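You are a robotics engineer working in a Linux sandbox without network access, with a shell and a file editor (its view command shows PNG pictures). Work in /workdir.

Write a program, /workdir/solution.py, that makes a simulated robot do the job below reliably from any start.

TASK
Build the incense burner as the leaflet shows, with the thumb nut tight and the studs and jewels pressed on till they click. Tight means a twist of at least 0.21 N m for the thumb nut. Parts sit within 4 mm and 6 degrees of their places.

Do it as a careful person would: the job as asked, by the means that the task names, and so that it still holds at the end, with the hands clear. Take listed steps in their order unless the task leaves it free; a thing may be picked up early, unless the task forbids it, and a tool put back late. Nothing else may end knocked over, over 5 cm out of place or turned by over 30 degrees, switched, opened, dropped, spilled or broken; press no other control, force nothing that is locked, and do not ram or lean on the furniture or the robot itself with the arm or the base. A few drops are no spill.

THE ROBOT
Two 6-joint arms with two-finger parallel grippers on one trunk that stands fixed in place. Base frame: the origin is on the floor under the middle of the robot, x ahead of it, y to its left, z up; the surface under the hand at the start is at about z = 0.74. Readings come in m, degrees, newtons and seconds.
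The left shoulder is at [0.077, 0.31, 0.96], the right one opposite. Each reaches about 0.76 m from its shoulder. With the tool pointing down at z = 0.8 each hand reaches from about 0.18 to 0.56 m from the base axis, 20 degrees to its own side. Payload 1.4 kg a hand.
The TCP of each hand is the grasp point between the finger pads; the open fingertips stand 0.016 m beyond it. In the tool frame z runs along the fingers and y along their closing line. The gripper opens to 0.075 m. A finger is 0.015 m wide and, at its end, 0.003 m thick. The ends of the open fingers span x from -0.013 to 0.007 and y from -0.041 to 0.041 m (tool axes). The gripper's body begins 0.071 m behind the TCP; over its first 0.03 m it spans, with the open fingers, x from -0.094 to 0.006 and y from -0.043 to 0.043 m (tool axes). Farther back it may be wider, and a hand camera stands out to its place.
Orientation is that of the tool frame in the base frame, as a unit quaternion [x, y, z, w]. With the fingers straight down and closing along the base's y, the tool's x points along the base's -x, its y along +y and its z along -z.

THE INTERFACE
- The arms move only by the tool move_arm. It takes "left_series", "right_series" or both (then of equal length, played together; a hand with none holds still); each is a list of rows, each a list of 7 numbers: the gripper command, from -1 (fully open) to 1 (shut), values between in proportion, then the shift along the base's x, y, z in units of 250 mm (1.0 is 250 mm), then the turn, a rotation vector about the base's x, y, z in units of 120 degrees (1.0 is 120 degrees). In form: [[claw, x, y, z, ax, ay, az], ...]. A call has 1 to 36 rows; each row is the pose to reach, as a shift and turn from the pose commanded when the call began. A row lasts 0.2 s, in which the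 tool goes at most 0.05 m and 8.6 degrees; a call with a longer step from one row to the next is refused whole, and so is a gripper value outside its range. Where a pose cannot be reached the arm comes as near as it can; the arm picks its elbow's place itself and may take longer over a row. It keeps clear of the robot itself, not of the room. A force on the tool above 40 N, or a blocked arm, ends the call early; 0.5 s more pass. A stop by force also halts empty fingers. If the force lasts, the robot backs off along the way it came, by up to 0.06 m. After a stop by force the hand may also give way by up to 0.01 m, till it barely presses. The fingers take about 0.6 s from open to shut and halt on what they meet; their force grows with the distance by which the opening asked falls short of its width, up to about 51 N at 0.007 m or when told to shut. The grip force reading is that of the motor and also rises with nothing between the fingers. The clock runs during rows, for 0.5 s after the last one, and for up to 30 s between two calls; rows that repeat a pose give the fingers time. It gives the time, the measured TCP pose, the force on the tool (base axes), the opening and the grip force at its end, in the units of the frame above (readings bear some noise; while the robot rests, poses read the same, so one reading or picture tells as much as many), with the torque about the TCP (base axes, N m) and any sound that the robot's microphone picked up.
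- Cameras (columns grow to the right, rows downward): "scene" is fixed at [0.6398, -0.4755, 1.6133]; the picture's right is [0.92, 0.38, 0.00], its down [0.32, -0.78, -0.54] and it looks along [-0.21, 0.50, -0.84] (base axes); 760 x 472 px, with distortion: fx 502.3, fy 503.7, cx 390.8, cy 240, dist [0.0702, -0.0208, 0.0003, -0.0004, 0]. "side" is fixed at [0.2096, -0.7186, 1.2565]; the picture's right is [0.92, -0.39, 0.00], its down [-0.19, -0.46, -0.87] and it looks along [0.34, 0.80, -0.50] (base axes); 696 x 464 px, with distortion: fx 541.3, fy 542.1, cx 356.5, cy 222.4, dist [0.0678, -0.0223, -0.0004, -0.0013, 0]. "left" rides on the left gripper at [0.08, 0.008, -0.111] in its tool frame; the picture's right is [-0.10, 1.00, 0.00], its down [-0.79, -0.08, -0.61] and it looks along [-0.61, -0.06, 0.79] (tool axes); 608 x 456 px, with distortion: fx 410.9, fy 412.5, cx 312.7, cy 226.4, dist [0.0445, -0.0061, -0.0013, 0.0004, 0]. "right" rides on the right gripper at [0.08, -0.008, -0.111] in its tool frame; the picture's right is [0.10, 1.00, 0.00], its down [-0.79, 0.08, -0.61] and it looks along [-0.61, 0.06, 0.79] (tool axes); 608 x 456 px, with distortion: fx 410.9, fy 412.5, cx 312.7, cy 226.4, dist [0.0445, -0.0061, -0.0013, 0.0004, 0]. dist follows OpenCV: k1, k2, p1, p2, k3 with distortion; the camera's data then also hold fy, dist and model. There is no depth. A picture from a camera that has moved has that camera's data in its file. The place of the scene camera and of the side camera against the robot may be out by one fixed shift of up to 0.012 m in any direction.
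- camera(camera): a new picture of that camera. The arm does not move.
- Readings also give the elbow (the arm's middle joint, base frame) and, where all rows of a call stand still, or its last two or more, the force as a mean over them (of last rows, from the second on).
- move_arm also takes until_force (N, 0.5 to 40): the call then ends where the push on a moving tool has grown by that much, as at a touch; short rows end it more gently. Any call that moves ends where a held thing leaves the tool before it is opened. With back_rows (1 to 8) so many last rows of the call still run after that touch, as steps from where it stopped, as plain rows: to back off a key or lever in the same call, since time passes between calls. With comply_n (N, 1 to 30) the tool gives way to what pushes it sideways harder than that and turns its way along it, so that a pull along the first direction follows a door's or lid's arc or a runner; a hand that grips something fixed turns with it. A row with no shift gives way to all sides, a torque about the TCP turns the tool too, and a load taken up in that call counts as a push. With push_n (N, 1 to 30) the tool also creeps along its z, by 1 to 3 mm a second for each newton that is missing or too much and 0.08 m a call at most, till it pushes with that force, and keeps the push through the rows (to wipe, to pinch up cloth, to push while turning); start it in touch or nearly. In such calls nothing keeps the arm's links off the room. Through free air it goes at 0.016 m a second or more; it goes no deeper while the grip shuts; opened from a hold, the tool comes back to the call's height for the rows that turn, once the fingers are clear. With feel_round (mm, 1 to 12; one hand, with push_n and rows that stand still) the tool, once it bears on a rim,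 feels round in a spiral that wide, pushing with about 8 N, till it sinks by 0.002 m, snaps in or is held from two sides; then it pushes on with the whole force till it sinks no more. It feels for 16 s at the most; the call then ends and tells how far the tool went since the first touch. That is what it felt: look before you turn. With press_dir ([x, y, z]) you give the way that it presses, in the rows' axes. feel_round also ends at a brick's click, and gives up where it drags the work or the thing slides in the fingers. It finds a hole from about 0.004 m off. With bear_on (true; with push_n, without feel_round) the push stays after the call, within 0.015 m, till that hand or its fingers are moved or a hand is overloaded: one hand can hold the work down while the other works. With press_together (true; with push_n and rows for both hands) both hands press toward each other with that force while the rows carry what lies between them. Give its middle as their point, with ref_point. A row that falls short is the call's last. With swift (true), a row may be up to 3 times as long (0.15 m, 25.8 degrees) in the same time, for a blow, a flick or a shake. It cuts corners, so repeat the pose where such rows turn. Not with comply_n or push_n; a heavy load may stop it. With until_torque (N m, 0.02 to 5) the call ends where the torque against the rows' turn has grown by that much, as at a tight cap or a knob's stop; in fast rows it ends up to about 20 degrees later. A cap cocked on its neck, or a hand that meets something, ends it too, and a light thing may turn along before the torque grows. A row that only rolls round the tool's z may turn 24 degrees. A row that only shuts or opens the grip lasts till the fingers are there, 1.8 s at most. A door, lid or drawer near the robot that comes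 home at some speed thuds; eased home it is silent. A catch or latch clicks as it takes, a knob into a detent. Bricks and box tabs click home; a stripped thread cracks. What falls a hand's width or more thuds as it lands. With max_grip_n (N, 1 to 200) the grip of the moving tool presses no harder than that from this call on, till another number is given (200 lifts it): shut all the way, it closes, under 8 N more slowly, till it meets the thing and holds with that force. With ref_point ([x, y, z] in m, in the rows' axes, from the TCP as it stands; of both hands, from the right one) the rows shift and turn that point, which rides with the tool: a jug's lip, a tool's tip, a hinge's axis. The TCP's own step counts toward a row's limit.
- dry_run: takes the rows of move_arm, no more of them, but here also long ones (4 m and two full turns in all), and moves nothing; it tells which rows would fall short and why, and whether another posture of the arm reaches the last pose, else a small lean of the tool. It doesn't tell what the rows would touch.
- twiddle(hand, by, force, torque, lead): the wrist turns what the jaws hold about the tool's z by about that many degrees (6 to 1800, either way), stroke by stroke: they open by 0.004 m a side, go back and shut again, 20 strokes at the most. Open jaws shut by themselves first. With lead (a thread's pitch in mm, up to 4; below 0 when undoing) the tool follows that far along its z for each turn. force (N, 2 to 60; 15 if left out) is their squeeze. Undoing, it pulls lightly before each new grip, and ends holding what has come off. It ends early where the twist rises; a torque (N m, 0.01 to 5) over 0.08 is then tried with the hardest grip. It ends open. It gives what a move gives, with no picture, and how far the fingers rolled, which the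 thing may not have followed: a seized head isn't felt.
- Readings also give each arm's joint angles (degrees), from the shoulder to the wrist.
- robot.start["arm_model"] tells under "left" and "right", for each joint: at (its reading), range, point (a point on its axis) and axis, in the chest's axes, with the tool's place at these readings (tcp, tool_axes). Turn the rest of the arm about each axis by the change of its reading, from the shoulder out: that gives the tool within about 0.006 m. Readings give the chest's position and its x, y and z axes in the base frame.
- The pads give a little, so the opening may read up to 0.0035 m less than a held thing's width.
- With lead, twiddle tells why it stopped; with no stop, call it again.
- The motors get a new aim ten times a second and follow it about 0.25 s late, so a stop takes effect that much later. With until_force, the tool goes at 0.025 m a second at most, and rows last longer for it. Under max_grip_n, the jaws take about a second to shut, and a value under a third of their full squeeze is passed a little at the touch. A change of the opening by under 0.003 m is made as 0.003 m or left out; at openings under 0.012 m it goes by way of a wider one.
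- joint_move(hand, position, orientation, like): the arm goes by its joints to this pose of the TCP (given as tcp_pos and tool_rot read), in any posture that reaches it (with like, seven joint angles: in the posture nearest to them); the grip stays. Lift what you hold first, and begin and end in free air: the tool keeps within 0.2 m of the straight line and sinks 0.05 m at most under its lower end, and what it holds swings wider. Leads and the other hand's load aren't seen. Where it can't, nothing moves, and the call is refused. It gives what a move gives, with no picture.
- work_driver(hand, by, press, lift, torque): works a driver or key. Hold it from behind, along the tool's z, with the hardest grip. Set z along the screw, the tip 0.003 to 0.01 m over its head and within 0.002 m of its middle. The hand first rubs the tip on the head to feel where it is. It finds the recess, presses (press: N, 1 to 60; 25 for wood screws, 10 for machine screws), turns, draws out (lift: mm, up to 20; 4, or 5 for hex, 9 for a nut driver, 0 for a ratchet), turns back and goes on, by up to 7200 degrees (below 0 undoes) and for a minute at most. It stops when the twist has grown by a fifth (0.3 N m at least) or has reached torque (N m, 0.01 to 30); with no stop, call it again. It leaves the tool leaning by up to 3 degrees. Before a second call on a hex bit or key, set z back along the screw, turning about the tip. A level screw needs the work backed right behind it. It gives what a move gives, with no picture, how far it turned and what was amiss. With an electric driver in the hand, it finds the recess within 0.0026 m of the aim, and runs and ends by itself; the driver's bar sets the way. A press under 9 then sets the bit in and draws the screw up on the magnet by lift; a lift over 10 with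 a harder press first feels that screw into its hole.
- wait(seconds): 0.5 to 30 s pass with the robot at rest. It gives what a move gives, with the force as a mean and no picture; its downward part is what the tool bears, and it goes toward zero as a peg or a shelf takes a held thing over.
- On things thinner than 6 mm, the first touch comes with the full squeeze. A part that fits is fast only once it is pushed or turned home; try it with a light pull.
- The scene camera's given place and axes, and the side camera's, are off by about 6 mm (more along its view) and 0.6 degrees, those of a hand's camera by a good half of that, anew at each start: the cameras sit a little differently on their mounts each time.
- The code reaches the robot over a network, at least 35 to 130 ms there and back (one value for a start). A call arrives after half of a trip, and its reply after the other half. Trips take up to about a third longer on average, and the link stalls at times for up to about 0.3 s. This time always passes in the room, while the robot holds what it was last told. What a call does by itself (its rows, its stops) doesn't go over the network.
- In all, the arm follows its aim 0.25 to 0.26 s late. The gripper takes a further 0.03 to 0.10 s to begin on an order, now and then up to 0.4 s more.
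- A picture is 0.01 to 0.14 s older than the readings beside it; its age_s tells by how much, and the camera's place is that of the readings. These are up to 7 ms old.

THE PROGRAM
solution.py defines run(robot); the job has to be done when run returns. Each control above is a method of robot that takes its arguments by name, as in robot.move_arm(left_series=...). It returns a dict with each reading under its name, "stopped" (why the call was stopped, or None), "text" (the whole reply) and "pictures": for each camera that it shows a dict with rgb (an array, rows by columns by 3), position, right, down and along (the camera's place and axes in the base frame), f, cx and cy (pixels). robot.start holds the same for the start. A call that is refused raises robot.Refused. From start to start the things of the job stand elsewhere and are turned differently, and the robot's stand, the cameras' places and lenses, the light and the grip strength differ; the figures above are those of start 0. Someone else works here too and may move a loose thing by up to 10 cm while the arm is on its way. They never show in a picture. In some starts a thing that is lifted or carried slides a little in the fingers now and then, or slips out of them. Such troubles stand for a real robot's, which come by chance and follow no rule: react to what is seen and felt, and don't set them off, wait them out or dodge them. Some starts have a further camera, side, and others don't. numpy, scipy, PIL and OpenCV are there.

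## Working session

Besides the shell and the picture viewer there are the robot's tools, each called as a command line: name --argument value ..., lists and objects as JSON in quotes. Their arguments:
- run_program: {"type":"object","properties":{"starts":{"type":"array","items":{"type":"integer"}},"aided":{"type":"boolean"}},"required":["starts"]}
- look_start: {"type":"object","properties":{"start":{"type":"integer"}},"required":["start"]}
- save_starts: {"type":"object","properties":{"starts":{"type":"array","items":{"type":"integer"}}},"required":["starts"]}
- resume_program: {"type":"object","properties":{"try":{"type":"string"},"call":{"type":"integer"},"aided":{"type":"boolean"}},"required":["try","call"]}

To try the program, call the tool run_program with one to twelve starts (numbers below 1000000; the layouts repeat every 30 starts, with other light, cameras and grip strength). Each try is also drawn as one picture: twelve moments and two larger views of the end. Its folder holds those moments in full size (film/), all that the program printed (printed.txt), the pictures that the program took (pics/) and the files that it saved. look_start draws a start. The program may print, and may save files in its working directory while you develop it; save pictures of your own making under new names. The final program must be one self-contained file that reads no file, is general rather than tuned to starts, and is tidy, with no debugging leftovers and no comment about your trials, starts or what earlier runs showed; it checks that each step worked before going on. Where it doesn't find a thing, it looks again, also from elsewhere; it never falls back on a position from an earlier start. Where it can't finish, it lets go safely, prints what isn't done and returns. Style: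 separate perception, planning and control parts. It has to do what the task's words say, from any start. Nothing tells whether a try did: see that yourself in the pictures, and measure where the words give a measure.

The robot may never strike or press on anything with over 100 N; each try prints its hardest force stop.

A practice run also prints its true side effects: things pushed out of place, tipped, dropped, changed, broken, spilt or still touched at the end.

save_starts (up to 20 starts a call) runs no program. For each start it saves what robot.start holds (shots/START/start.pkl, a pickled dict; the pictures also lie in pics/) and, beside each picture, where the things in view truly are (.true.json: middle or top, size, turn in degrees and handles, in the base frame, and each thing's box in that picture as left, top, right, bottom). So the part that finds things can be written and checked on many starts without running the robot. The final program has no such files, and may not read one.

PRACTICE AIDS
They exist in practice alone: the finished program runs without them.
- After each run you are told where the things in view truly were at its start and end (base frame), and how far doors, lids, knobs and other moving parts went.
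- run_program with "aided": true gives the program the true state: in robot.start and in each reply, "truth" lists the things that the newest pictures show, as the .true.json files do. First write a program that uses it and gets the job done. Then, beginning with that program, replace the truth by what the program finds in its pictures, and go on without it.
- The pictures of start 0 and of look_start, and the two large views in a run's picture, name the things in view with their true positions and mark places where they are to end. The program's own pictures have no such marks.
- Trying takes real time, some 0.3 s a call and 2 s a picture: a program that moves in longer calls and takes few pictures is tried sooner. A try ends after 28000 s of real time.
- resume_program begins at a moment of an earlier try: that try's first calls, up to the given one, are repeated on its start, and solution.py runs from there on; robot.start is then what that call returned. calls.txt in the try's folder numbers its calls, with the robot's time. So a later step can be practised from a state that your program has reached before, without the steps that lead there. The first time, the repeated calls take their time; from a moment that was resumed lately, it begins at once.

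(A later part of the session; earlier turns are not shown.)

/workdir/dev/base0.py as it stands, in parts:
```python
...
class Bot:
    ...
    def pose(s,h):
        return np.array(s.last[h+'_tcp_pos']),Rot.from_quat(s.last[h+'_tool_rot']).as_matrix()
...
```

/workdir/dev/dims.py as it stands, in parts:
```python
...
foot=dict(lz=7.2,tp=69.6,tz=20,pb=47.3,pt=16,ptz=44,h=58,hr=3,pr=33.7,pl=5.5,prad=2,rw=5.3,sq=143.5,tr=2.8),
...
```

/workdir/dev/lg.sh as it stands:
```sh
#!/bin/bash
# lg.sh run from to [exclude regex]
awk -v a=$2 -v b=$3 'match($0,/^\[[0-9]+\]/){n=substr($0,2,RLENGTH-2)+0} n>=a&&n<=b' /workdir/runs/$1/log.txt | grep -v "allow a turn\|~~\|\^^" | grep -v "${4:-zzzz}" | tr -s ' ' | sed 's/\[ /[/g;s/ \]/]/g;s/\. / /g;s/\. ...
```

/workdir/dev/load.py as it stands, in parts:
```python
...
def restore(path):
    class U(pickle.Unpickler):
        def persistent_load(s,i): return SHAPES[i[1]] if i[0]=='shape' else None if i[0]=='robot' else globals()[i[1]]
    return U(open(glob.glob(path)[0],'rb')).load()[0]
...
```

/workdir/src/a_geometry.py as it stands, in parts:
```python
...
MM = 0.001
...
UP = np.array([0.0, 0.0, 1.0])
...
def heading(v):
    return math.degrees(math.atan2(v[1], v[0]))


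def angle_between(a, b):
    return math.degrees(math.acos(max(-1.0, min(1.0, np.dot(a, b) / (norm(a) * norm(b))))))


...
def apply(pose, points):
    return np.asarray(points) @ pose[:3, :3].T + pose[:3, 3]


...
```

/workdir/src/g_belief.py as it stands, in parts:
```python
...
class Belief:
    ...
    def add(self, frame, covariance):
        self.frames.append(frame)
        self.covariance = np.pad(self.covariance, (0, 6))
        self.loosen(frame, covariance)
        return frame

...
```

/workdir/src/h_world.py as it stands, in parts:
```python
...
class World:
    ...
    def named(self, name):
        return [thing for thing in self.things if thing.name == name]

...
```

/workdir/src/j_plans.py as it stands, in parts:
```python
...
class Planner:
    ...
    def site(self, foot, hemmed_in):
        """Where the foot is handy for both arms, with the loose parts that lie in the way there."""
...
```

```bash
cd /workdir && for d in runs/03[34]_*; do echo -n "$(basename $d): "; awk 'match($0,/^\[[0-9]+\]/){n=substr($0,2,RLENGTH-2)+0} n<=37' $d/log.txt | grep " fit " | grep -v None | tr -d '[]' | awk '{s=sqrt($10*$10+$11*$11+$12*$12); if (s>12 && $7>0.45) printf "%s %s %s %s s%s d%.0f; ", $1,$4,$5,$7,$9,s}'; echo; done
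```

```text
033_start158: 9 body n83 0.79 s4.1 d17; 24 strip n135 0.88 s2.6 d18; 
033_start159: 9 strip n89 0.91 s2.1 d16; 9 capital n37 0.90 s3.2 d18; 24 strip n96 0.94 s1.3 d28; 24 capital n217 0.87 s4.2 d13; 
033_start170: 9 foot n405 0.76 s2.1 d37; 24 neck n154 0.76 s1.3 d24; 24 strip n74 0.88 s3.4 d19; 
033_start174: 9 strip n77 0.92 s1.0 d27; 9 body n66 0.76 s4.3 d20; 24 foot n384 0.73 s1.3 d28; 
033_start175: 9 strip n81 0.93 s2.2 d16; 9 liner n319 0.75 s2.9 d16; 24 strip n70 0.91 s2.9 d23; 24 liner n97 0.81 s5.0 d16; 
033_start176: 9 capital n203 0.80 s2.4 d13; 
033_start177: 
033_start178: 9 strip n66 0.91 s2.5 d20; 24 strip n121 0.91 s2.8 d37; 24 lid n80 0.75 s3.9 d17; 
033_start179: 9 foot n365 0.69 s1.8 d21; 9 foot n364 0.69 s1.7 d21; 24 strip n72 0.96 s2.9 d14; 
034_start180: 9 capital n17 0.79 s2.9 d29; 
034_start181: 9 strip n36 0.60 s2.9 d90; 9 strip n36 0.63 s3.1 d87; 11 strip n36 0.49 s4.0 d18; 24 capital n118 0.82 s3.8 d65; 24 foot n263 0.62 s5.7 d15; 24 foot n260 0.59 s2.8 d15; 24 neck n29 0.87 s3.3 d16; 26 neck n67 0.73 s3.3 d17; 
034_start182: 9 strip n61 0.90 s1.7 d13; 9 capital n106 0.86 s2.5 d15; 
034_start183: 9 strip n104 0.93 s2.9 d33; 24 strip n134 0.90 s2.2 d13; 
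034_start184: 9 strip n135 0.92 s1.9 d22; 9 capital n57 0.94 s2.8 d16; 24 strip n90 0.91 s2.9 d21; 
034_start185: 9 strip n120 0.89 s2.3 d15; 
034_start186: 24 liner n188 0.77 s1.8 d33; 
034_start187: 9 strip n73 0.90 s2.0 d33; 9 body n37 0.86 s3.3 d16; 24 strip n73 0.94 s3.3 d18; 24 liner n443 0.75 s2.7 d14; 
034_start188: 24 capital n64 0.86 s2.2 d38; 
034_start189: 9 strip n81 0.90 s2.3 d30; 9 capital n36 0.95 s3.1 d16; 24 strip n103 0.94 s1.7 d28; 
034_start190: 24 strip n83 0.94 s2.0 d17; 24 foot n173 0.62 s2.8 d17; 24 foot n170 0.62 s2.5 d15; 
034_start191: 9 capital n19 0.92 s2.2 d52; 24 strip n82 0.94 s2.6 d17; 
```

```bash
cd /workdir && cat src/f_detect.py; python dev/v.py 4 034s181:9_strip,24_capital 034s191:9_capital 034s180:9_capital
```

```text
# =============================================================================
# Perception: finding parts on the table
# =============================================================================

WORK_AREA = np.array([[0.14, -0.64], [0.84, 0.78]])

# Where each material lies in (log red/green, log blue/green), counted from the table's colour.
MATERIAL_CHROMA = {
    TABLE: [(-0.2, 0.06), (0.03, 0.03), (0.02, -0.05), (-0.2, -0.15)],
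    BRASS: [(0.12, -0.36), (0.22, -1.6), (1.0, -1.6), (0.52, -0.62), (0.3, -0.42)],
    WOOD: [(0.36, -0.1), (0.58, -0.12), (0.8, -0.5), (0.68, -0.48), (0.5, -0.24)],
    CREAM: [(0.24, -0.16), (0.33, -0.16), (0.5, -0.48), (0.38, -0.46), (0.2, -0.27)],
    RED: [(0.75, 0.1), (2.4, 0.4), (2.4, -0.6), (0.95, -0.45)],
    GREY: [(0.14, 0.03), (0.3, 0.03), (0.3, -0.07), (0.14, -0.05)],
}

# How a part may lie: the angle of its axis from the vertical; the later ones only after a fall.
USUAL_TILTS = {'stud': (145, 90)}
FALLEN_TILTS = {'stud': (63,), 'jewel': (90, 128, 180), 'band': (90,), 'bead': (45, 90), 'neck': (45, 180),
                'capital': (40, 139, 180), 'nut': (40, 90, 180), 'body': (96.3, 180), 'liner': (62, 180),
                'grate': (127, 180), 'lid': (58, 119)}


def _likeness_table():
    layers = []
    for corners in MATERIAL_CHROMA.values():
        outside = np.ones((300, 300), np.uint8)
        cv2.fillPoly(outside, [np.round((np.array(corners) + [0.5, 2.0]) * 100).astype(np.int32)], 0)
        layers.append(np.exp(-0.5 * (cv2.distanceTransform(outside, cv2.DIST_L2, 5) / 4.5) ** 2))
    return np.stack(layers, -1)


LIKENESS = _likeness_table()


def resting(shape, tilt, yaw):
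    """The pose of a part that lies on the table with its middle over the origin."""
    pose = turn_z(yaw) @ turn_y(tilt)
    middle = apply(pose, shape.centre)
    return moved(pose, [-middle[0], -middle[1], TABLE_Z - apply(pose, np.concatenate(shape.hulls))[:, 2].min()])


def is_tilted(pose):
    return abs(pose[2, 2]) < 0.98


def lying_spread(shape, pose, shift_mm, turn_deg):
    """Covariance of a part that lies on the table; the spin of an upright round part does not count."""
    spins = shape.period or is_tilted(pose)
    return np.diag(spread([shift_mm, shift_mm, 0.2], [0.15, 0.15, turn_deg if spins else 0.1]) ** 2)


class TableView:
    """What a picture shows of the table top, in terms of materials."""

    DIRECTIONS = np.array([[math.cos(a), math.sin(a)] for a in np.arange(12) * math.pi / 6])

    def __init__(self, picture, camera, blocked):
        self.picture, self.camera = picture, camera
        self.pixels = np.stack(np.meshgrid(np.arange(picture.width), np.arange(picture.height)), -1)
        self.rays = cv2.resize(picture.rays(self.pixels[::4, ::4] + 1.5), (picture.width, picture.height))
        ground = self.ground(self.rays)
        self.open = picture.shows(apply(inverse(camera), ground)) & ~blocked
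        self.within = ((ground[..., :2] > WORK_AREA[0]) & (ground[..., :2] < WORK_AREA[1])).all(-1)
        logs = np.log(picture.rgb + 6)
        chroma = logs[..., ::2] - logs[..., 1:2]
        sample = chroma[self.open & self.within & (chroma[..., 0] < -0.07) & (np.abs(chroma[..., 1]) < 0.2)][::7]
        table = np.zeros(2)
        if len(sample) > 100:
            table = np.median(sample[sample[:, 0] < np.percentile(sample[:, 0], 15) + 0.08], 0)
        cells = np.clip((chroma - table + [0.505, 2.005]) * 100, 0, 299).astype(int)
        self.likeness = LIKENESS[cells[..., 1], cells[..., 0]]
        glare = 0.8 * (picture.rgb[..., 0] > 240)
        for material in (BRASS, CREAM, GREY):
            self.likeness[..., material] = np.maximum(self.likeness[..., material], glare)
        red, brass = self.likeness[..., RED], self.likeness[..., BRASS]
        self.gem = np.maximum(red, brass * cv2.dilate(red, np.ones((15, 15), np.uint8)))

    def ground(self, rays, level=TABLE_Z):
        sight = rays @ self.camera[:3, :3].T
        return self.camera[:3, 3] + sight * (level - self.camera[2, 3]) / np.minimum(sight[..., 2:], -0.02)

    def to_pixels(self, points):
        return self.picture.project(apply(inverse(self.camera), points))

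    def material(self, shape, tilt):
        return self.gem if shape.name == 'jewel' and tilt < 45 else self.likeness[..., shape.solids[0].colour]

    def colour_scores(self, material, clouds):
        """For each placed cloud: is it filled with the material, and is there bare table round it?"""
        pixels = self.to_pixels(clouds)
        hull = np.take_along_axis(pixels, (pixels @ self.DIRECTIONS.T).argmax(1)[..., None], 1)
        middle = (hull.max(1, keepdims=True) + hull.min(1, keepdims=True)) / 2
        border = np.concatenate([hull, (hull + np.roll(hull, 1, 1)) / 2], 1) - middle
        rings = ((material, np.concatenate([0.82 * border, 0.55 * border], 1)),
                 (self.likeness[..., TABLE], 1.12 * border + 2.5 * unit(border)))
        score = 1.0
        for image, offsets in rings:
            valid = self.picture.lookup(self.open, middle + offsets)
            total = (self.picture.lookup(image, middle + offsets) * valid).sum(1)
            score = score * total / np.maximum(valid.sum(1), 0.65 * valid.shape[1])
        return score

    def colour_score(self, shape, pose):
        material = self.material(shape, angle_between(pose[:3, 2], UP))
        return float(self.colour_scores(material, apply(pose, shape.bulk)[None])[0])

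    def places(self, shape, rest, rays):
        """The shifts that bring a resting part's bulk onto each ray."""
        cloud = apply(rest, shape.bulk)
        middle = (cloud.min(0) + cloud.max(0)) / 2
        return self.ground(rays, middle[2]) - middle

    def proposals(self, shape, tilt, wanted):
        """Pairs of a resting pose and a ray on which the colours suggest a part of this shape."""
        material = self.material(shape, tilt)
        seeds = self.pixels[self.open & self.within & (cv2.blur(material, (9, 9)) > 0.15)]
        rays = self.picture.lookup(self.rays, seeds)
        cells = np.round(self.ground(rays)[:, :2] / (min(shape.radius, 0.05) / 5)) @ [1, 4096]
        rays = rays[np.unique(cells, return_index=True)[1]]
        span = shape.period if tilt in (0, 180) else 360
        yaws = np.arange(0, span or 1, 90 if shape.size < 0.02 else 15)
        found = []
        for yaw in yaws if len(rays) else ():
            rest = resting(shape, tilt, yaw)
            places = self.places(shape, rest, rays)
            scores = self.colour_scores(material, places[:, None] + apply(rest, shape.bulk))
            found += [(scores[i], rest, rays[i], places[i]) for i in np.flatnonzero(scores > 0.3)]
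        kept = []
        for entry in sorted(found, key=lambda e: -e[0]):
            if len(kept) < wanted and all(norm(entry[3] - other[3]) > shape.radius for other in kept):
                kept.append(entry)
        return [entry[1:3] for entry in kept]

    def silhouette(self, shape, pose, corner, size):
        mask = np.zeros(size, np.uint8)
        for hull in shape.hulls:
            corners = np.round((self.to_pixels(apply(pose, hull)) - corner) * 16).astype(np.int32)
            cv2.fillConvexPoly(mask, cv2.convexHull(corners), 1, cv2.LINE_4, 4)
        return mask

    def likely_lies(self, shape, tilts, ray):
        """The distinct resting poses, each with its rating and its ray, whose silhouettes best fill a patch of colour."""
        pixel, distance = self.picture.project(ray), norm(self.ground(ray) - self.camera[:3, 3])
        half = int(1.7 * self.picture.focal[0] * shape.size / distance) + 2
        slack, width = half // 3, 2 * half + 1
        patch = np.stack(np.meshgrid(*[np.arange(-half - slack, half + slack + 1)] * 2), -1) + pixel.round()
        likeness = self.picture.lookup(self.likeness, patch) * self.picture.lookup(self.open, patch)[..., None]
        stands_out = likeness[..., [solid.colour for solid in shape.solids]].max(-1) - likeness[..., TABLE]
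        found, kept = [], []
        for rest in (resting(shape, tilt, yaw) for tilt in tilts if tilt % 180 for yaw in range(0, 360, 15)):
            mask = self.silhouette(shape, moved(rest, self.places(shape, rest, ray)), pixel - half, (width, width))
            sums = cv2.matchTemplate(stands_out.astype(np.float32), mask.astype(np.float32), cv2.TM_CCORR)
            _, filled, _, place = cv2.minMaxLoc(sums)
            found.append((filled, rest, self.picture.rays(pixel.round() + place - slack)))
        found.sort(key=lambda entry: -entry[0])
        for filled, rest, through in found:
            if filled > 0.9 * found[0][0] and all(angle_between(rest[:3, 2], other[1][:3, 2]) > 30 for other in kept):
                kept.append((filled / found[0][0], rest, through))
        return kept[:4]

    def score(self, shape, fit):
        """How well a fit agrees with both the edges and the colours."""
        return 0.0 if fit is None else fit.merit * math.sqrt(self.colour_score(shape, self.camera @ fit.pose))

    def bare(self, points):
        """Which points lie where the picture shows nothing but table."""
        local = apply(inverse(self.camera), points)
        clear = self.open & (self.likeness[..., TABLE] > 0.6)
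        return self.picture.shows(local) & self.picture.lookup(clear, self.picture.project(local))

    def cover(self, shape, pose):
        """Takes a part that has been recognised out of the search."""
        self.open &= cv2.dilate(self.silhouette(shape, pose, 0, self.open.shape), np.ones((5, 5), np.uint8)) == 0
```

View /workdir/dev/v.png

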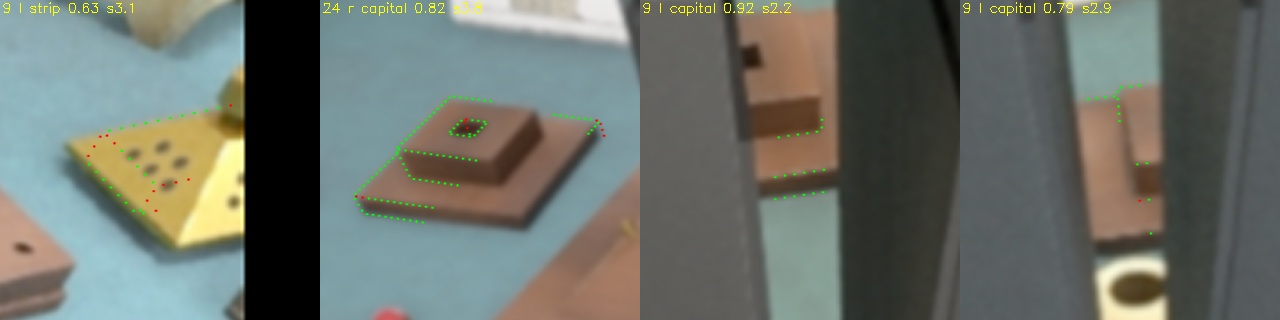

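```bash
cd /workdir && N=60 W=190 dev/lg.sh 034_start187 66 125 None; grep -h "CRASH" runs/034_start189/log.txt; N=30 W=190 dev/lg.sh 034_start189 235 270 "None\|nudge"; ls runs/034_start189/cp | tail -3
```

```text
[66] gap l 0.0 -> 3.2 52.2
[67] fit left stud n104 sup 0.87 surprise 1.1 [0.5 -0.6 -0.2 0 -0.1 -0.1]
[69] fit left stud n104 sup 0.86 surprise 0.4 [0 -0.1 -0.4 -0 0 0]
[69] ## lay stud left [366 400 767] lie 145
[72] fit left stud n104 sup 0.87 surprise 0.9 [-0.2 -0.2 0.1 -0 0.1 -0]
[73] nudge l [1.9 1.2 30.3] -> [-1.3 -0.6 0.5 -0 -0.3 -0.1] F [1.0, -0.9, 0.2]
[74] nudge l [-1.3 -0.6 7.5] -> [0.4 -0.5 3 0 -0.8 -0.1] F [-3.6, -1.1, 6.8]
[76] gap l 14.4 -> 14.3 0.1
[78] fit left stud n171 sup 0.79 surprise 1.6 [-3.8 -1.1 2.2 1.3 -0.4 0.9]
[78] ## move foot left cost 0.8 tilt 30 [498 18 822] to [370 -10 740]
[81] fit left foot n77 sup 0.67 surprise 1.6 [-4.9 -0.4 -2.1 0.2 0.6 -0.4]
[81] fit left foot n76 sup 0.68 surprise 1.1 [-5.8 -0.2 -1 0.2 0.4 -0.3]
[82] nudge l [2.7 1.1 54.2] -> [1.4 1.2 0.5 -0.1 -0.2 0.3] F [0.9, -0.4, 0.3]
[83] fit left foot n197 sup 0.70 surprise 1.2 [-0.7 -0.1 1.1 0 -0 0.3]
[83] fit left foot n197 sup 0.71 surprise 0.9 [-0.7 -0.1 1.1 0 0 0.4]
[84] nudge l [2.1 1.3 9.4] -> [0.4 0.5 -0.7 0 0.1 0] F [0.5, -0.7, 0.4]
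[85] gap l 0.0 -> 11.8 51.6
[86] fit left foot n202 sup 0.73 surprise 0.7 [-0.7 -0.2 0.5 -0.1 0.2 0]
[88] fit left foot n203 sup 0.73 surprise 0.5 [-0.2 0 0.3 0 -0 -0]
[88] ## lay foot left [370 -4 880] lie 0
[90] fit left foot n202 sup 0.73 surprise 0.6 [-0 0.2 0.3 -0.1 0 -0]
[91] nudge l [6 2.8 66.7] -> [-1.9 -4.8 14.7 -2.5 -0 -0.6] F [0.4, 0.9, 2.3]
[92] nudge l [-1.9 -4.8 21.7] -> [-1.7 -4.7 20.7 -2 -0.5 -0.3] F [-1.1, 2.7, 10.1]
[93] nudge l [-1.7 -4.7 20.7] -> [-1.2 -4.3 19.6 -1.9 -0.4 -0.3] F [-4.3, 5.1, 16.1]
[93] ## SETBACK the foot does not get down to the table
[94] ## SETBACK there is no room to put the foot down
[94] ## SETBACK there is no room to put the foot down
[94] ## SETBACK there is no room to put the foot down
[94] ## SETBACK there is no room to put the foot down
[94] ## SETBACK there is no room to put the foot down
[94] ## SETBACK there is no room to put the foot down
[94] ## SETBACK there is no room to put the foot down
[94] ## SETBACK there is no room to put the foot down
[94] ## SETBACK there is no room to put the foot down
[94] ## SETBACK there is no room to put the foot down
[94] ## SETBACK there is no room to put the foot down
[94] ## SETBACK there is no room to put the foot down
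[94] ## SETBACK there is no room to put the foot down
[94] ## SETBACK there is no room to put the foot down
[94] ## SETBACK there is no room to put the foot down
[94] ## SETBACK there is no room to put the foot down
[94] ## SETBACK there is no room to put the foot down
[94] ## SETBACK there is no room to put the foot down
[94] ## SETBACK there is no room to put the foot down
[94] ## SETBACK could not fit 4 more stud: there is no room to put the foot down
[94] ## SKIP
[94] ## SETBACK there is no room to put the foot down
[94] ## SETBACK there is no room to put the foot down
[94] ## SETBACK there is no room to put the foot down
[94] ## SETBACK there is no room to put the foot down
[94] ## SETBACK there is no room to put the foot down
[94] ## SETBACK there is no room to put the foot down
[94] ## SETBACK there is no room to put the foot down
[94] ## SETBACK there is no room to put the foot down
[94] ## SETBACK there is no room to put the foot down
[94] ## SETBACK there is no room to put the foot down
[94] ## SETBACK there is no room to put the foot down
[94] ## SETBACK there is no room to put the foot down
[94] ## SETBACK there is no room to put the foot down
[94] ## SETBACK there is no room to put the foot down
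[260] ## CRASH File "solution.py", line 495, in gravity_torques tool, points, axes = arm_chain(side, joints) File "solution.py", line 430, in arm_chain turn, shoulder, elbow, pitch, yaw, roll = np.radians(joints) TypeError: loop of ufunc does not support argument 0 of type NoneType which has no callabl
[237] fit left foot n187 sup 0.66 surprise 1.1 [-2 1.7 0.3 -0 0.4 0.3]
[237] fit left foot n187 sup 0.66 surprise 0.9 [-2 1.7 0.3 -0 0.4 0.3]
[237] fit left stud n108 sup 0.83 surprise 0.9 [0.3 -0.3 -0.3 -0.1 0.3 -0]
[237] look stud AT [4 -1.8 22.1 -0.5 -0.5 0] F [-0.2, 0.4, -0.4]
[239] hover stud AT [-0.9 -5.4 1.9 -0 -0.2 -0] F [-1.0, 1.0, 0.5]
[240] sink stud AT [1.3 -6.4 -1 -0 -0.3 0] F [-0.3, 0.8, 4.9]
[241] lean [-0 -0 -3] F [0.1, -0.6, 6.1]
[242] fit left foot n170 sup 0.67 surprise 0.5 [0.4 0.3 -0.3 -0 0.1 0.3]
[242] fit left foot n171 sup 0.66 surprise 0.4 [0.3 0.3 -0.2 -0.1 0.2 0.2]
[242] fit left stud n106 sup 0.82 surprise 0.5 [0.4 -0.3 -0.4 -0.1 0.1 -0]
[242] look stud AT [0.9 -7 -0.9 -0.2 -0.1 0] F [0.1, -0.6, 6.1]
[242] bears_on_gate stud AT [0.1 -6.4 -0 -0.2 -0.1 0] F [0.1, -0.6, 6.1]
[243] lean [0 0 0] F [-0.3, 0.5, 2.1]
[244] sink stud AT [-2.3 -4.9 3.4 0.2 0.4 -0] F [0.1, 0.7, 0.3]
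[245] hover stud AT [0.7 -0.8 5.6 0.2 -0 0] F [0.1, -0.6, -0.7]
[246] fit left foot n180 sup 0.64 surprise 0.6 [0.8 0.7 0.5 0 -0.1 -0.1]
[246] fit left foot n180 sup 0.64 surprise 0.4 [0.8 0.7 0.5 0 -0.1 -0.1]
[246] fit left stud n133 sup 0.85 surprise 0.3 [-0 -0 -0.1 -0.1 0.1 0]
[246] look stud AT [-0.2 -1.4 5 0.1 0.2 0] F [0.1, -0.6, -0.7]
[247] hover stud AT [0.4 -0.2 4.5 0.1 0.1 -0] F [1.1, -0.6, -1.0]
[248] sink stud AT [1.2 0 0.4 -0.3 -0.4 0] F [-1.2, -0.1, 0.9]
[249] lean [-0 -0 -3] F [-0.3, -0.4, 0.6]
[251] rub stud AT [-0.2 0.4 -1.8 -0.5 -0 0] F [3.0, -1.7, 0.2]
[252] lean [-0 -0 -7] F [1.4, -0.9, 4.1]
[253] fit left foot n161 sup 0.65 surprise 0.7 [-1.7 -0.6 -0.8 -0 0.3 0]
[253] fit left foot n160 sup 0.65 surprise 0.6 [-1.7 -0.6 -0.8 -0 0.3 0]
[253] fit left stud n117 sup 0.79 surprise 0.6 [0 0.1 -0.1 0.1 0.2 -0]
[253] look stud AT [0.2 0.1 -2.7 -0.4 -0.2 0] F [1.4, -0.9, 4.1]
[254] lean [-0 -0 -14] F [1.7, -0.8, 9.2]
[255] lean [-0 -0 -18.5] F [2.3, -1.5, 13.9]
0130_stud_t209.9.pkl
0204_stud_t324.6.pkl
0260_stud_t415.8.pkl
```

```bash
cd /workdir && grep "##" runs/034_start187/log.txt | head -12 | cut -c1-200; python - <<'E'
import sys;sys.path.insert(0,'dev')
from load import *
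for f in sorted(glob.glob('runs/034_start187/cp/*'))[:1]+sorted(glob.glob('runs/034_start187/cp/*'))[-1:]:
    job=restore(f)[0];print(f)
    print([(t.name,*(t.middle/MM).round().astype(int).tolist()[:2]) for t in job.world.things])
E
python -c "
from PIL import Image
im=Image.open('/workdir/runs/034_start187/film.png');print(im.size)"
```

```text
[37] ## survey [('body', 8), ('jewel', 7), ('foot', 7), ('stud', 7), ('lid', 6), ('neck', 5)] []
[37] ## move jewel right cost 0.0 tilt 10 [388.  64. 746.] to [ 380. -460.  740.]
[49] ## lay jewel right [ 378. -459.  759.] lie 0
[58] ## move stud left cost 1.3 tilt 10 [298.  47. 749.] to [379. 400. 750.]
[69] ## lay stud left [366. 400. 767.] lie 145
[78] ## move foot left cost 0.8 tilt 30 [498.  18. 822.] to [370. -10. 740.]
[88] ## lay foot left [370.  -4. 880.] lie 0
[93] ## SETBACK the foot does not get down to the table
[94] ## SETBACK there is no room to put the foot down
[94] ## SETBACK there is no room to put the foot down
[94] ## SETBACK there is no room to put the foot down
[94] ## SETBACK there is no room to put the foot down
runs/034_start187/cp/0037_stud_t81.7.pkl
[('bead', 527, 139), ('grate', 293, -176), ('washer', 665, -22), ('band', 419, 150), ('nut', 348, 127), ('band', 439, 268), ('strip', 391, -183), ('jewel', 388, 64), ('stud', 454, -246), ('jewel', 295, 111), ('stud', 299, 47), ('capital', 553, 253), ('stud', 640, -287), ('liner', 480, -415), ('jewel', 327, 246), ('body', 586, -155), ('jewel', 286, -265), ('foot', 497, 17), ('stud', 608, -341), ('lid', 472, -160), ('neck', 471, 370)]
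runs/034_start187/cp/0094_stud_t159.6.pkl
[('bead', 528, 139), ('grate', 293, -175), ('washer', 665, -22), ('band', 420, 151), ('nut', 348, 128), ('band', 440, 268), ('strip', 390, -183), ('jewel', 380, -460), ('stud', 454, -246), ('jewel', 296, 112), ('stud', 380, 400), ('capital', 554, 253), ('stud', 640, -287), ('liner', 479, -415), ('jewel', 328, 246), ('body', 586, -155), ('jewel', 286, -264), ('foot', 369, -12), ('stud', 607, -340), ('lid', 471, -160), ('neck', 473, 370)]
(1280, 1000)
```

View /workdir/runs/034_start187/film.png

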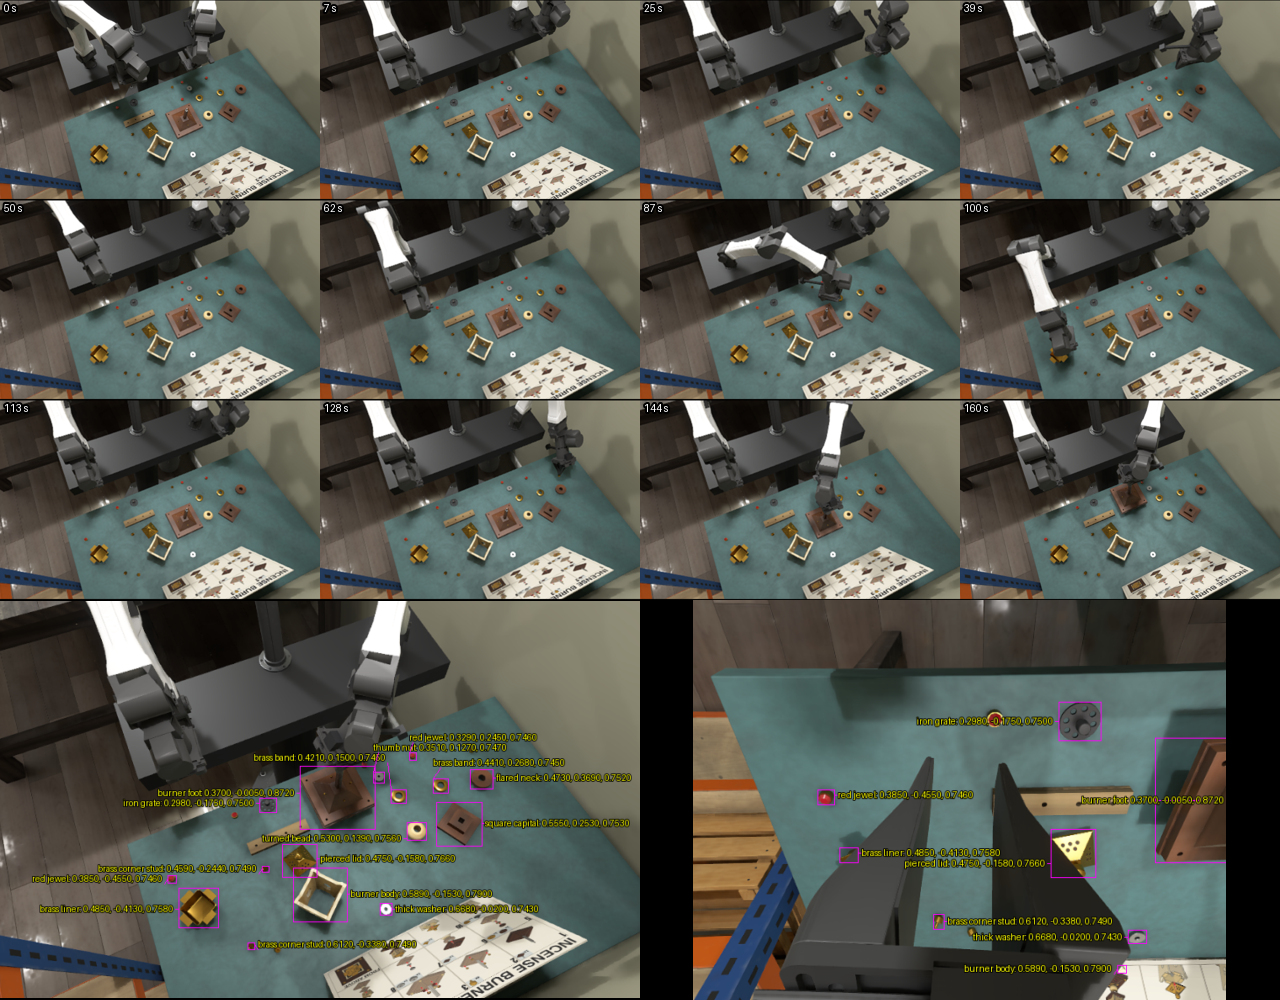

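```bash
cd /workdir && grep -n "strip" src/*.py | head; ls shots | head -40 | tr '\n' ' '; python - <<'E'
import json,glob
seen=set()
for f in sorted(glob.glob('/workdir/shots/*/pics/*scene*.true.json')):
    j=json.load(open(f));L=j if isinstance(j,list) else j.get('things',j)
    for t in L:
        if 'strip' in t['name'] or 'batten' in t['name'] or 'wood' in t['name']: seen.add((t['name'],tuple(t['size'])))
print(seen)
E
python - <<'E'
import sys;sys.path.insert(0,'/workdir/dev')
from load import *
job=restore('/workdir/runs/034_start187/cp/0094*')[0]
w=job.world;s=w.named('strip')[0];c=apply(s.pose,s.shape.cloud)
print('strip',c.min(0)/MM,c.max(0)/MM,heading(s.pose[:3,0]));print(job.site[:3,3]/MM,w.foot.shape.high/MM,heading(w.foot.pose[:3,0]), w.foot.pose[:3,3]/MM, angle_between(w.foot.pose[:3,2],UP))
E
```

```text
src/c_parts.py:40:    Shape('strip', [rod('square', CREAM, 15, 0, 12, stretch=65)], period=180),
0 1 10 11 12 13 14 15 16 17 18 19 2 20 21 22 23 24 25 26 27 28 29 3 4 5 6 7 8 9 set()
strip [ 374.69 -262.65  739.83] [ 405.91 -102.43  752.04] -0.4394478366868715
[370. -10. 740.] [ 72.  72. 164.] -89.81488168331798 [363.97 -15.06 808.92] 3.8644294744647447
```

```bash
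cd /workdir && grep -n "pose_at(\|joints_for(" src/*.py | cut -c1-170; cat src/i_routes.py; cat dev/mock.py | head -60
```

```text
src/g_belief.py:64:    def pose_at(self, joints):
src/g_belief.py:67:    def joints_for(self, pose, margin=0.0):
src/i_routes.py:77:        balls = np.concatenate([self.hand.balls(joints), carried(self.hand.pose_at(joints), self.load)])
src/i_routes.py:91:        pose = obstacles.hand.pose_at(way[-1])
src/i_routes.py:93:        steps += [obstacles.hand.joints_for(moved(pose, step * 0.025)) for step in np.concatenate([np.eye(3), -np.eye(3)])]
src/i_routes.py:108:        pose = hand.pose_at((before or [joints])[-1])
src/i_routes.py:110:        raised = [hand.joints_for(moved(pose, (UP + inward * back) * height), margin) for back in (0, 0.3, 0.6, 1.0, 1.6)]
src/j_plans.py:171:        hand, joints, push = obstacles.hand, obstacles.hand.joints_for(tool), seat.push(seat.force)
src/j_plans.py:180:        aims = [hand.joints_for(moved(tool, lift))] + [leaning(hand.side, joints, share * push) for share in (0, 0.5, 1)]
src/j_plans.py:211:        joints = hand.joints_for(thing.pose @ grasp.tool, -2)
src/j_plans.py:253:            gaps = [around[each].clearance(self.world.hands[each].joints_for(tool)) for each, tool in stops]
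src/j_plans.py:327:            self.obstacles(o.side).clearance(self.world.hands[o.side].joints_for(o.tool)) - 0.02))
src/k_arms.py:51:            poses = [pose_at(u) for u in eased(count)]
src/k_arms.py:52:            share = max(map(self._row_share, [pose_at(0.0)] + poses, poses))
src/k_arms.py:125:    def joints_for(self, side, pose):
src/k_arms.py:126:        joints = self.world.hands[side].joints_for(pose, -2)
src/k_arms.py:133:        return twisted(self.aim[side], gain * twist_between(self.read[side], tool_pose(side, self.joints_for(side, pose))))
src/k_arms.py:155:            joints = hand.joints_for(axis @ turn_z(each) @ inverse(axis) @ hand.pose, 3)
src/l_skills.py:44:        self.go(side, self.arms.joints_for(side, pose))
src/l_skills.py:65:            joints = arms.joints_for(side, start if hand.joints_for(straight) is None else straight)
# =============================================================================
# Planning: clearance and routes
# =============================================================================

PARKED = np.array([0.0, -15, 117.5, 77.5, 0, 0])


class Room:
    """The table's edges, the walls beside it and the leaflet on it, from where bare table was seen."""

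    LEAFLET_WIDTH, LEAFLET_TOP, LEAFLET_LEAN = 0.40, 1.03, math.radians(28)

    def __init__(self, world):
        bare = cv2.morphologyEx(world.table_top().astype(np.uint8), cv2.MORPH_OPEN, np.ones((3, 3), np.uint8))
        xs, ys = world.cells[:, 0, 0], world.cells[0, :, 1]
        self.near = xs[np.argmax(bare.sum(1) > 25)]
        columns = np.flatnonzero(bare.sum(0) > 6)
        self.right, self.left = (ys[columns[0]], ys[columns[-1]]) if len(columns) else (-0.35, 0.45)
        far = np.maximum((bare * xs[:, None]).max(0), 0.64)
        width = round(self.LEAFLET_WIDTH / world.CELL)
        starts = [i for i in range(len(ys) - width) if self.right <= ys[i] <= self.left - self.LEAFLET_WIDTH]
        fronts = np.array([np.percentile(far[i:i + width], 90) for i in starts] or [0.64])
        self.front = fronts.min()
        blocked = ys[starts][fronts < self.front + 0.015] if starts else np.array([-1.0, 1.0])
        self.leaflet = blocked.min(), blocked.max() + self.LEAFLET_WIDTH

    def holds(self, x, y, radius):
        """Whether something that wide has room on the table there."""
        return self.near + radius < x < self.front - radius and self.right + radius < y < self.left - radius

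    def distance(self, points):
        x, y, z = points.T
        sides = np.minimum(y - min(self.right - 0.05, -0.40), max(self.left + 0.02, 0.46) - y)
        leaflet = np.maximum.reduce([
            (self.front - x) * math.cos(self.LEAFLET_LEAN) + (z - TABLE_Z) * math.sin(self.LEAFLET_LEAN),
            self.leaflet[0] - y, y - self.leaflet[1], z - self.LEAFLET_TOP])
        return np.minimum.reduce([sides, leaflet, body_distance(points)])


def ball_gaps(balls, others):
    """For each ball, its distance to the nearest of the others."""
    a, b = balls[:, :3], others[:, :3]
    squares = (a * a).sum(1)[:, None] + (b * b).sum(1) - 2 * a @ b.T
    return (np.sqrt(np.maximum(squares, 0)) - others[:, 3]).min(1) - balls[:, 3]


def cloud_balls(shape, pose):
    return np.column_stack([apply(pose, shape.cloud), np.zeros(len(shape.cloud))])


class Obstacles:
    """What one arm has to keep clear of, with the other arm where it is or at the joints given."""

    def __init__(self, world, room, side, but=(), other_joints=None):
        self.hand, self.room = world.hands[side], room
        self.other_arm = world.hands[OTHER[side]].balls(other_joints)
        self.other_arm[FINGERS:, 3] += ARM_GUARD
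        self.things = [(inverse(thing.pose), thing.shape, thing.middle) for thing in world.things
                       if thing not in but and not thing.rides_on(self.hand)]
        self.load = np.concatenate([np.zeros((0, 4))] + [
            cloud_balls(thing.shape, inverse(self.hand.pose) @ thing.pose) for thing in world.riders(self.hand)])

    def gaps(self, balls):
        """For the balls of an arm, fingers first: the distance to the nearest obstacle other than the table top."""
        centres, radii = balls[:, :3], balls[:, 3]
        distance = self.room.distance(centres)
        for to_local, shape, middle in self.things:
            near = ((centres - middle) ** 2).sum(1) < (shape.size + radii + 0.04) ** 2
            if near.any():
                distance[near] = np.minimum(distance[near], shape.distance(apply(to_local, centres[near])))
        gaps = np.minimum(distance - radii, ball_gaps(balls, self.other_arm))
        limbs = slice(FINGERS, len(self.other_arm))
        gaps[limbs] = np.minimum(gaps[limbs], ball_gaps(balls[limbs], self.other_arm[:FINGERS]) - ARM_GUARD)
        return gaps

    def clearance(self, joints):
        balls = np.concatenate([self.hand.balls(joints), carried(self.hand.pose_at(joints), self.load)])
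        return min(self.gaps(balls).min(), (balls[:, 2] - balls[:, 3]).min() - TABLE_Z,
                   2 * body_room(self.hand.side, joints, self.hand.gap))


def joint_distance(a, b):
    """Roughly how far the hand's parts move between two postures."""
    return norm(np.radians(b - a) * [0.45, 0.45, 0.4, 0.24, 0.17, 0.13])


def way_into_the_open(obstacles, joints, margin):
    """Short steps, each the one that gains most room, by which an arm gets out of a tight place."""
    way = [joints]
    while len(way) < 6 and obstacles.clearance(way[-1]) < 0.04:
        pose = obstacles.hand.pose_at(way[-1])
        steps = [way[-1] + step * 0.025 / joint_distance(0, step) for step in np.concatenate([np.eye(6), -np.eye(6)])]
        steps += [obstacles.hand.joints_for(moved(pose, step * 0.025)) for step in np.concatenate([np.eye(3), -np.eye(3)])]
        steps = [step for step in steps if step is not None and joint_margin(step) > margin]
        best = max([way[-1]] + steps, key=obstacles.clearance)
        if best is way[-1]:
            break
        way.append(best)
    return way[1:]


def ways_up(obstacles, joints):
    """Ways, as lists of postures, on which a route may leave a posture or, backwards, arrive at it."""
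    hand, ways = obstacles.hand, [[]]
    margin = np.clip(joint_margin(joints) - 0.5, 2, 12)
    escape = way_into_the_open(obstacles, joints, margin)
    for before, height in [([], 0.04), ([], 0.09), (escape, 0.0), (escape, 0.12), (escape, 0.22)]:
        pose = hand.pose_at((before or [joints])[-1])
        inward = unit((arm_base(hand.side) - pose[:3, 3]) * [1, 1, 0])
        raised = [hand.joints_for(moved(pose, (UP + inward * back) * height), margin) for back in (0, 0.3, 0.6, 1.0, 1.6)]
        ways += [before + [posture] for posture in raised if posture is not None][:1]
    return ways


def plan_route(obstacles, goal):
    """Postures to pass through on a clear way to the goal, or None; a roomy way is preferred."""
    start = obstacles.hand.joints
    ends = [(joints, obstacles.clearance(joints) - 3 * MM) for joints in (start, goal)]

    @functools.cache
    def passable(a, b, margin):
        postures = np.linspace(a, b, int(joint_distance(np.array(a), np.array(b)) / 0.018) + 3)[1:]
        return all(obstacles.clearance(joints) > min(margin, *(gap + 9 * margin * joint_distance(end, joints) for end, gap in ends))
                   for joints in postures)

    def length(route):
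        return sum(joint_distance(a, b) + 0.03 for a, b in zip(route, route[1:]))

    if passable(tuple(start), tuple(goal), 0.022):
        return [goal]
    drawn_in = [[np.concatenate([end[:1], bent, [0, end[5]]]) for end in (start, goal)]
                for bent in ((15, 85, 55), (-5, 90, 70), (-15, 110, 70), (-10, 100, 10))]
    routes = sorted(([start] + up + over + down[::-1] + [goal]
                     for up, down in itertools.product(ways_up(obstacles, start), ways_up(obstacles, goal))
                     for over in [[]] + drawn_in + [[(a + b) / 2] for a, b in drawn_in]), key=length)
    return next((route[1:] for margin in (0.022, 0.008) for route in routes
                 if all(passable(tuple(a), tuple(b), margin) for a, b in zip(route, route[1:]))), None)


# offline smoke test of planner + job logic: mock.py CHECKPOINT_GLOB [first]   (perfect motion, no perception)
import glob,sys,os
paths=sorted(glob.glob(os.path.abspath(sys.argv[1])))
os.makedirs('/tmp/mock/%d'%os.getpid(),exist_ok=True);os.chdir('/tmp/mock/%d'%os.getpid())
for f in sorted(glob.glob('/workdir/src/*.py'))+['/workdir/dev/hooks.py']: exec(compile(open(f).read(),f,'exec'))
checkpoint=lambda *a:None
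class Mock:
    class Refused(Exception): pass
    def __init__(s): s.start={};s.stop={};s.twist=0
    def move_arm(s,**k):
        A=s.job.skills.arms;w=A.world;r=dict(stopped=None,text='',t=0)
        for side in SIDES:
            pose,gap=A.read[side],w.hands[side].gap
            if side+'_series' in k:
                rows=np.array(k[side+'_series']);d=np.diff(np.r_[np.zeros((1,6)),rows[:,1:]],axis=0)
                if np.linalg.norm(d[:,:3],axis=1).max()>.2 or np.linalg.norm(d[:,3:],axis=1).max()>8.9/120*1.25: raise s.Refused('step')
                for row in rows:
                    p=twisted(A.commanded[side],row[1:]*spread(250,120))
                    if solve_joints(side,p,-3) is None: r['text']='out of reach row 1: short by 0.01 m'
                    else: pose=p
                gap=(1-rows[-1,0])/2*FULL_GAP
                if abs(rows[-1,0])==1 and side in s.stop: gap=s.stop[side]
                if 13<norm(A.push[side])<15 and len(rows)==7: r['text']+='\nheard: snap'
                if 'until_torque' in k: r['stopped']='torque'
            q=cv2.Rodrigues(pose[:3,:3])[0][:,0];a=norm(q)
            r.update({side+'_tcp_pos':pose[:3,3],side+'_tool_rot':np.r_[q/a*math.sin(a/2),math.cos(a/2)],side+'_finger_gap':gap,side+'_force':[0,0,0],side+'_grasp_force':0,side+'_wrist_torque':[0,0,.5]})
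        return r
@_wrap(Arms,'_stages')
def _(old,s,side,aims,pushes): return [(c,a,pushes[-1]) for c,a,_ in old(s,side,aims,[0*p for p in pushes])]
Arms.picture=lambda s,*a:None
ScrewFitting.LEAST_DEPTH=.002;JewelFitting.LEAST_DEPTH=.0015
World.track=lambda s,*a,**k:True
Skills.lose=Skills.search=World.lies_otherwise=World.detect=World.map_table=World.rests_at=Fitting.bears_on_gate=lambda *a:None
@_wrap(Skills,'close_on')
def _(old,s,side,thing,grasp,*a): s.arms.robot._r.stop[side]=grasp.width;old(s,side,thing,grasp,*a)
@_wrap(Tightening,'grip')
def _(old,s): s.arms.robot._r.stop[s.side]=s.grasp.width;old(s)
if os.path.exists('/workdir/dev/mock_extra.py'): exec(open('/workdir/dev/mock_extra.py').read())
for path in paths:
    name=path.split('/')[-3];_LOG=open('/tmp/mock/%s.txt'%name,'w',buffering=1);t0=time.process_time()
    m=Mock();job=m.job=restore(path,_Robot(m))[0];A=job.skills.arms
    A.free_lead={s:np.zeros(6) for s in SIDES};A.push={s:np.zeros(3) for s in SIDES};A.aim=dict(A.read);A.commanded=dict(A.aim)
    job.__dict__.setdefault('reworks',collections.Counter());job.__dict__.setdefault('hemmed_in',set());job.__dict__.setdefault('doubted',set());job.__dict__.setdefault('latest',None);job.world.__dict__.setdefault('clicked',set());job.__dict__.setdefault('nut_tight',False);job.skills.__dict__.setdefault('foot_astray',False)
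    if 'prepare' in globals(): prepare(job)
    try: job.build();res='ok'
    except Setback as e: res='FAIL %s'%e
    except Exception: res=traceback.format_exc()[-600:]
    L=open('/tmp/mock/%s.txt'%name).read().split('\n')
    print(name,res,'calls',_S['call'],'cpu %.0f'%(time.process_time()-t0),'moves',sum('## move' in l for l in L),dict(collections.Counter(l.split('SETBACK')[1][:50] for l in L if 'SETBACK' in l and 'torque' not in l)),flush=True)
```

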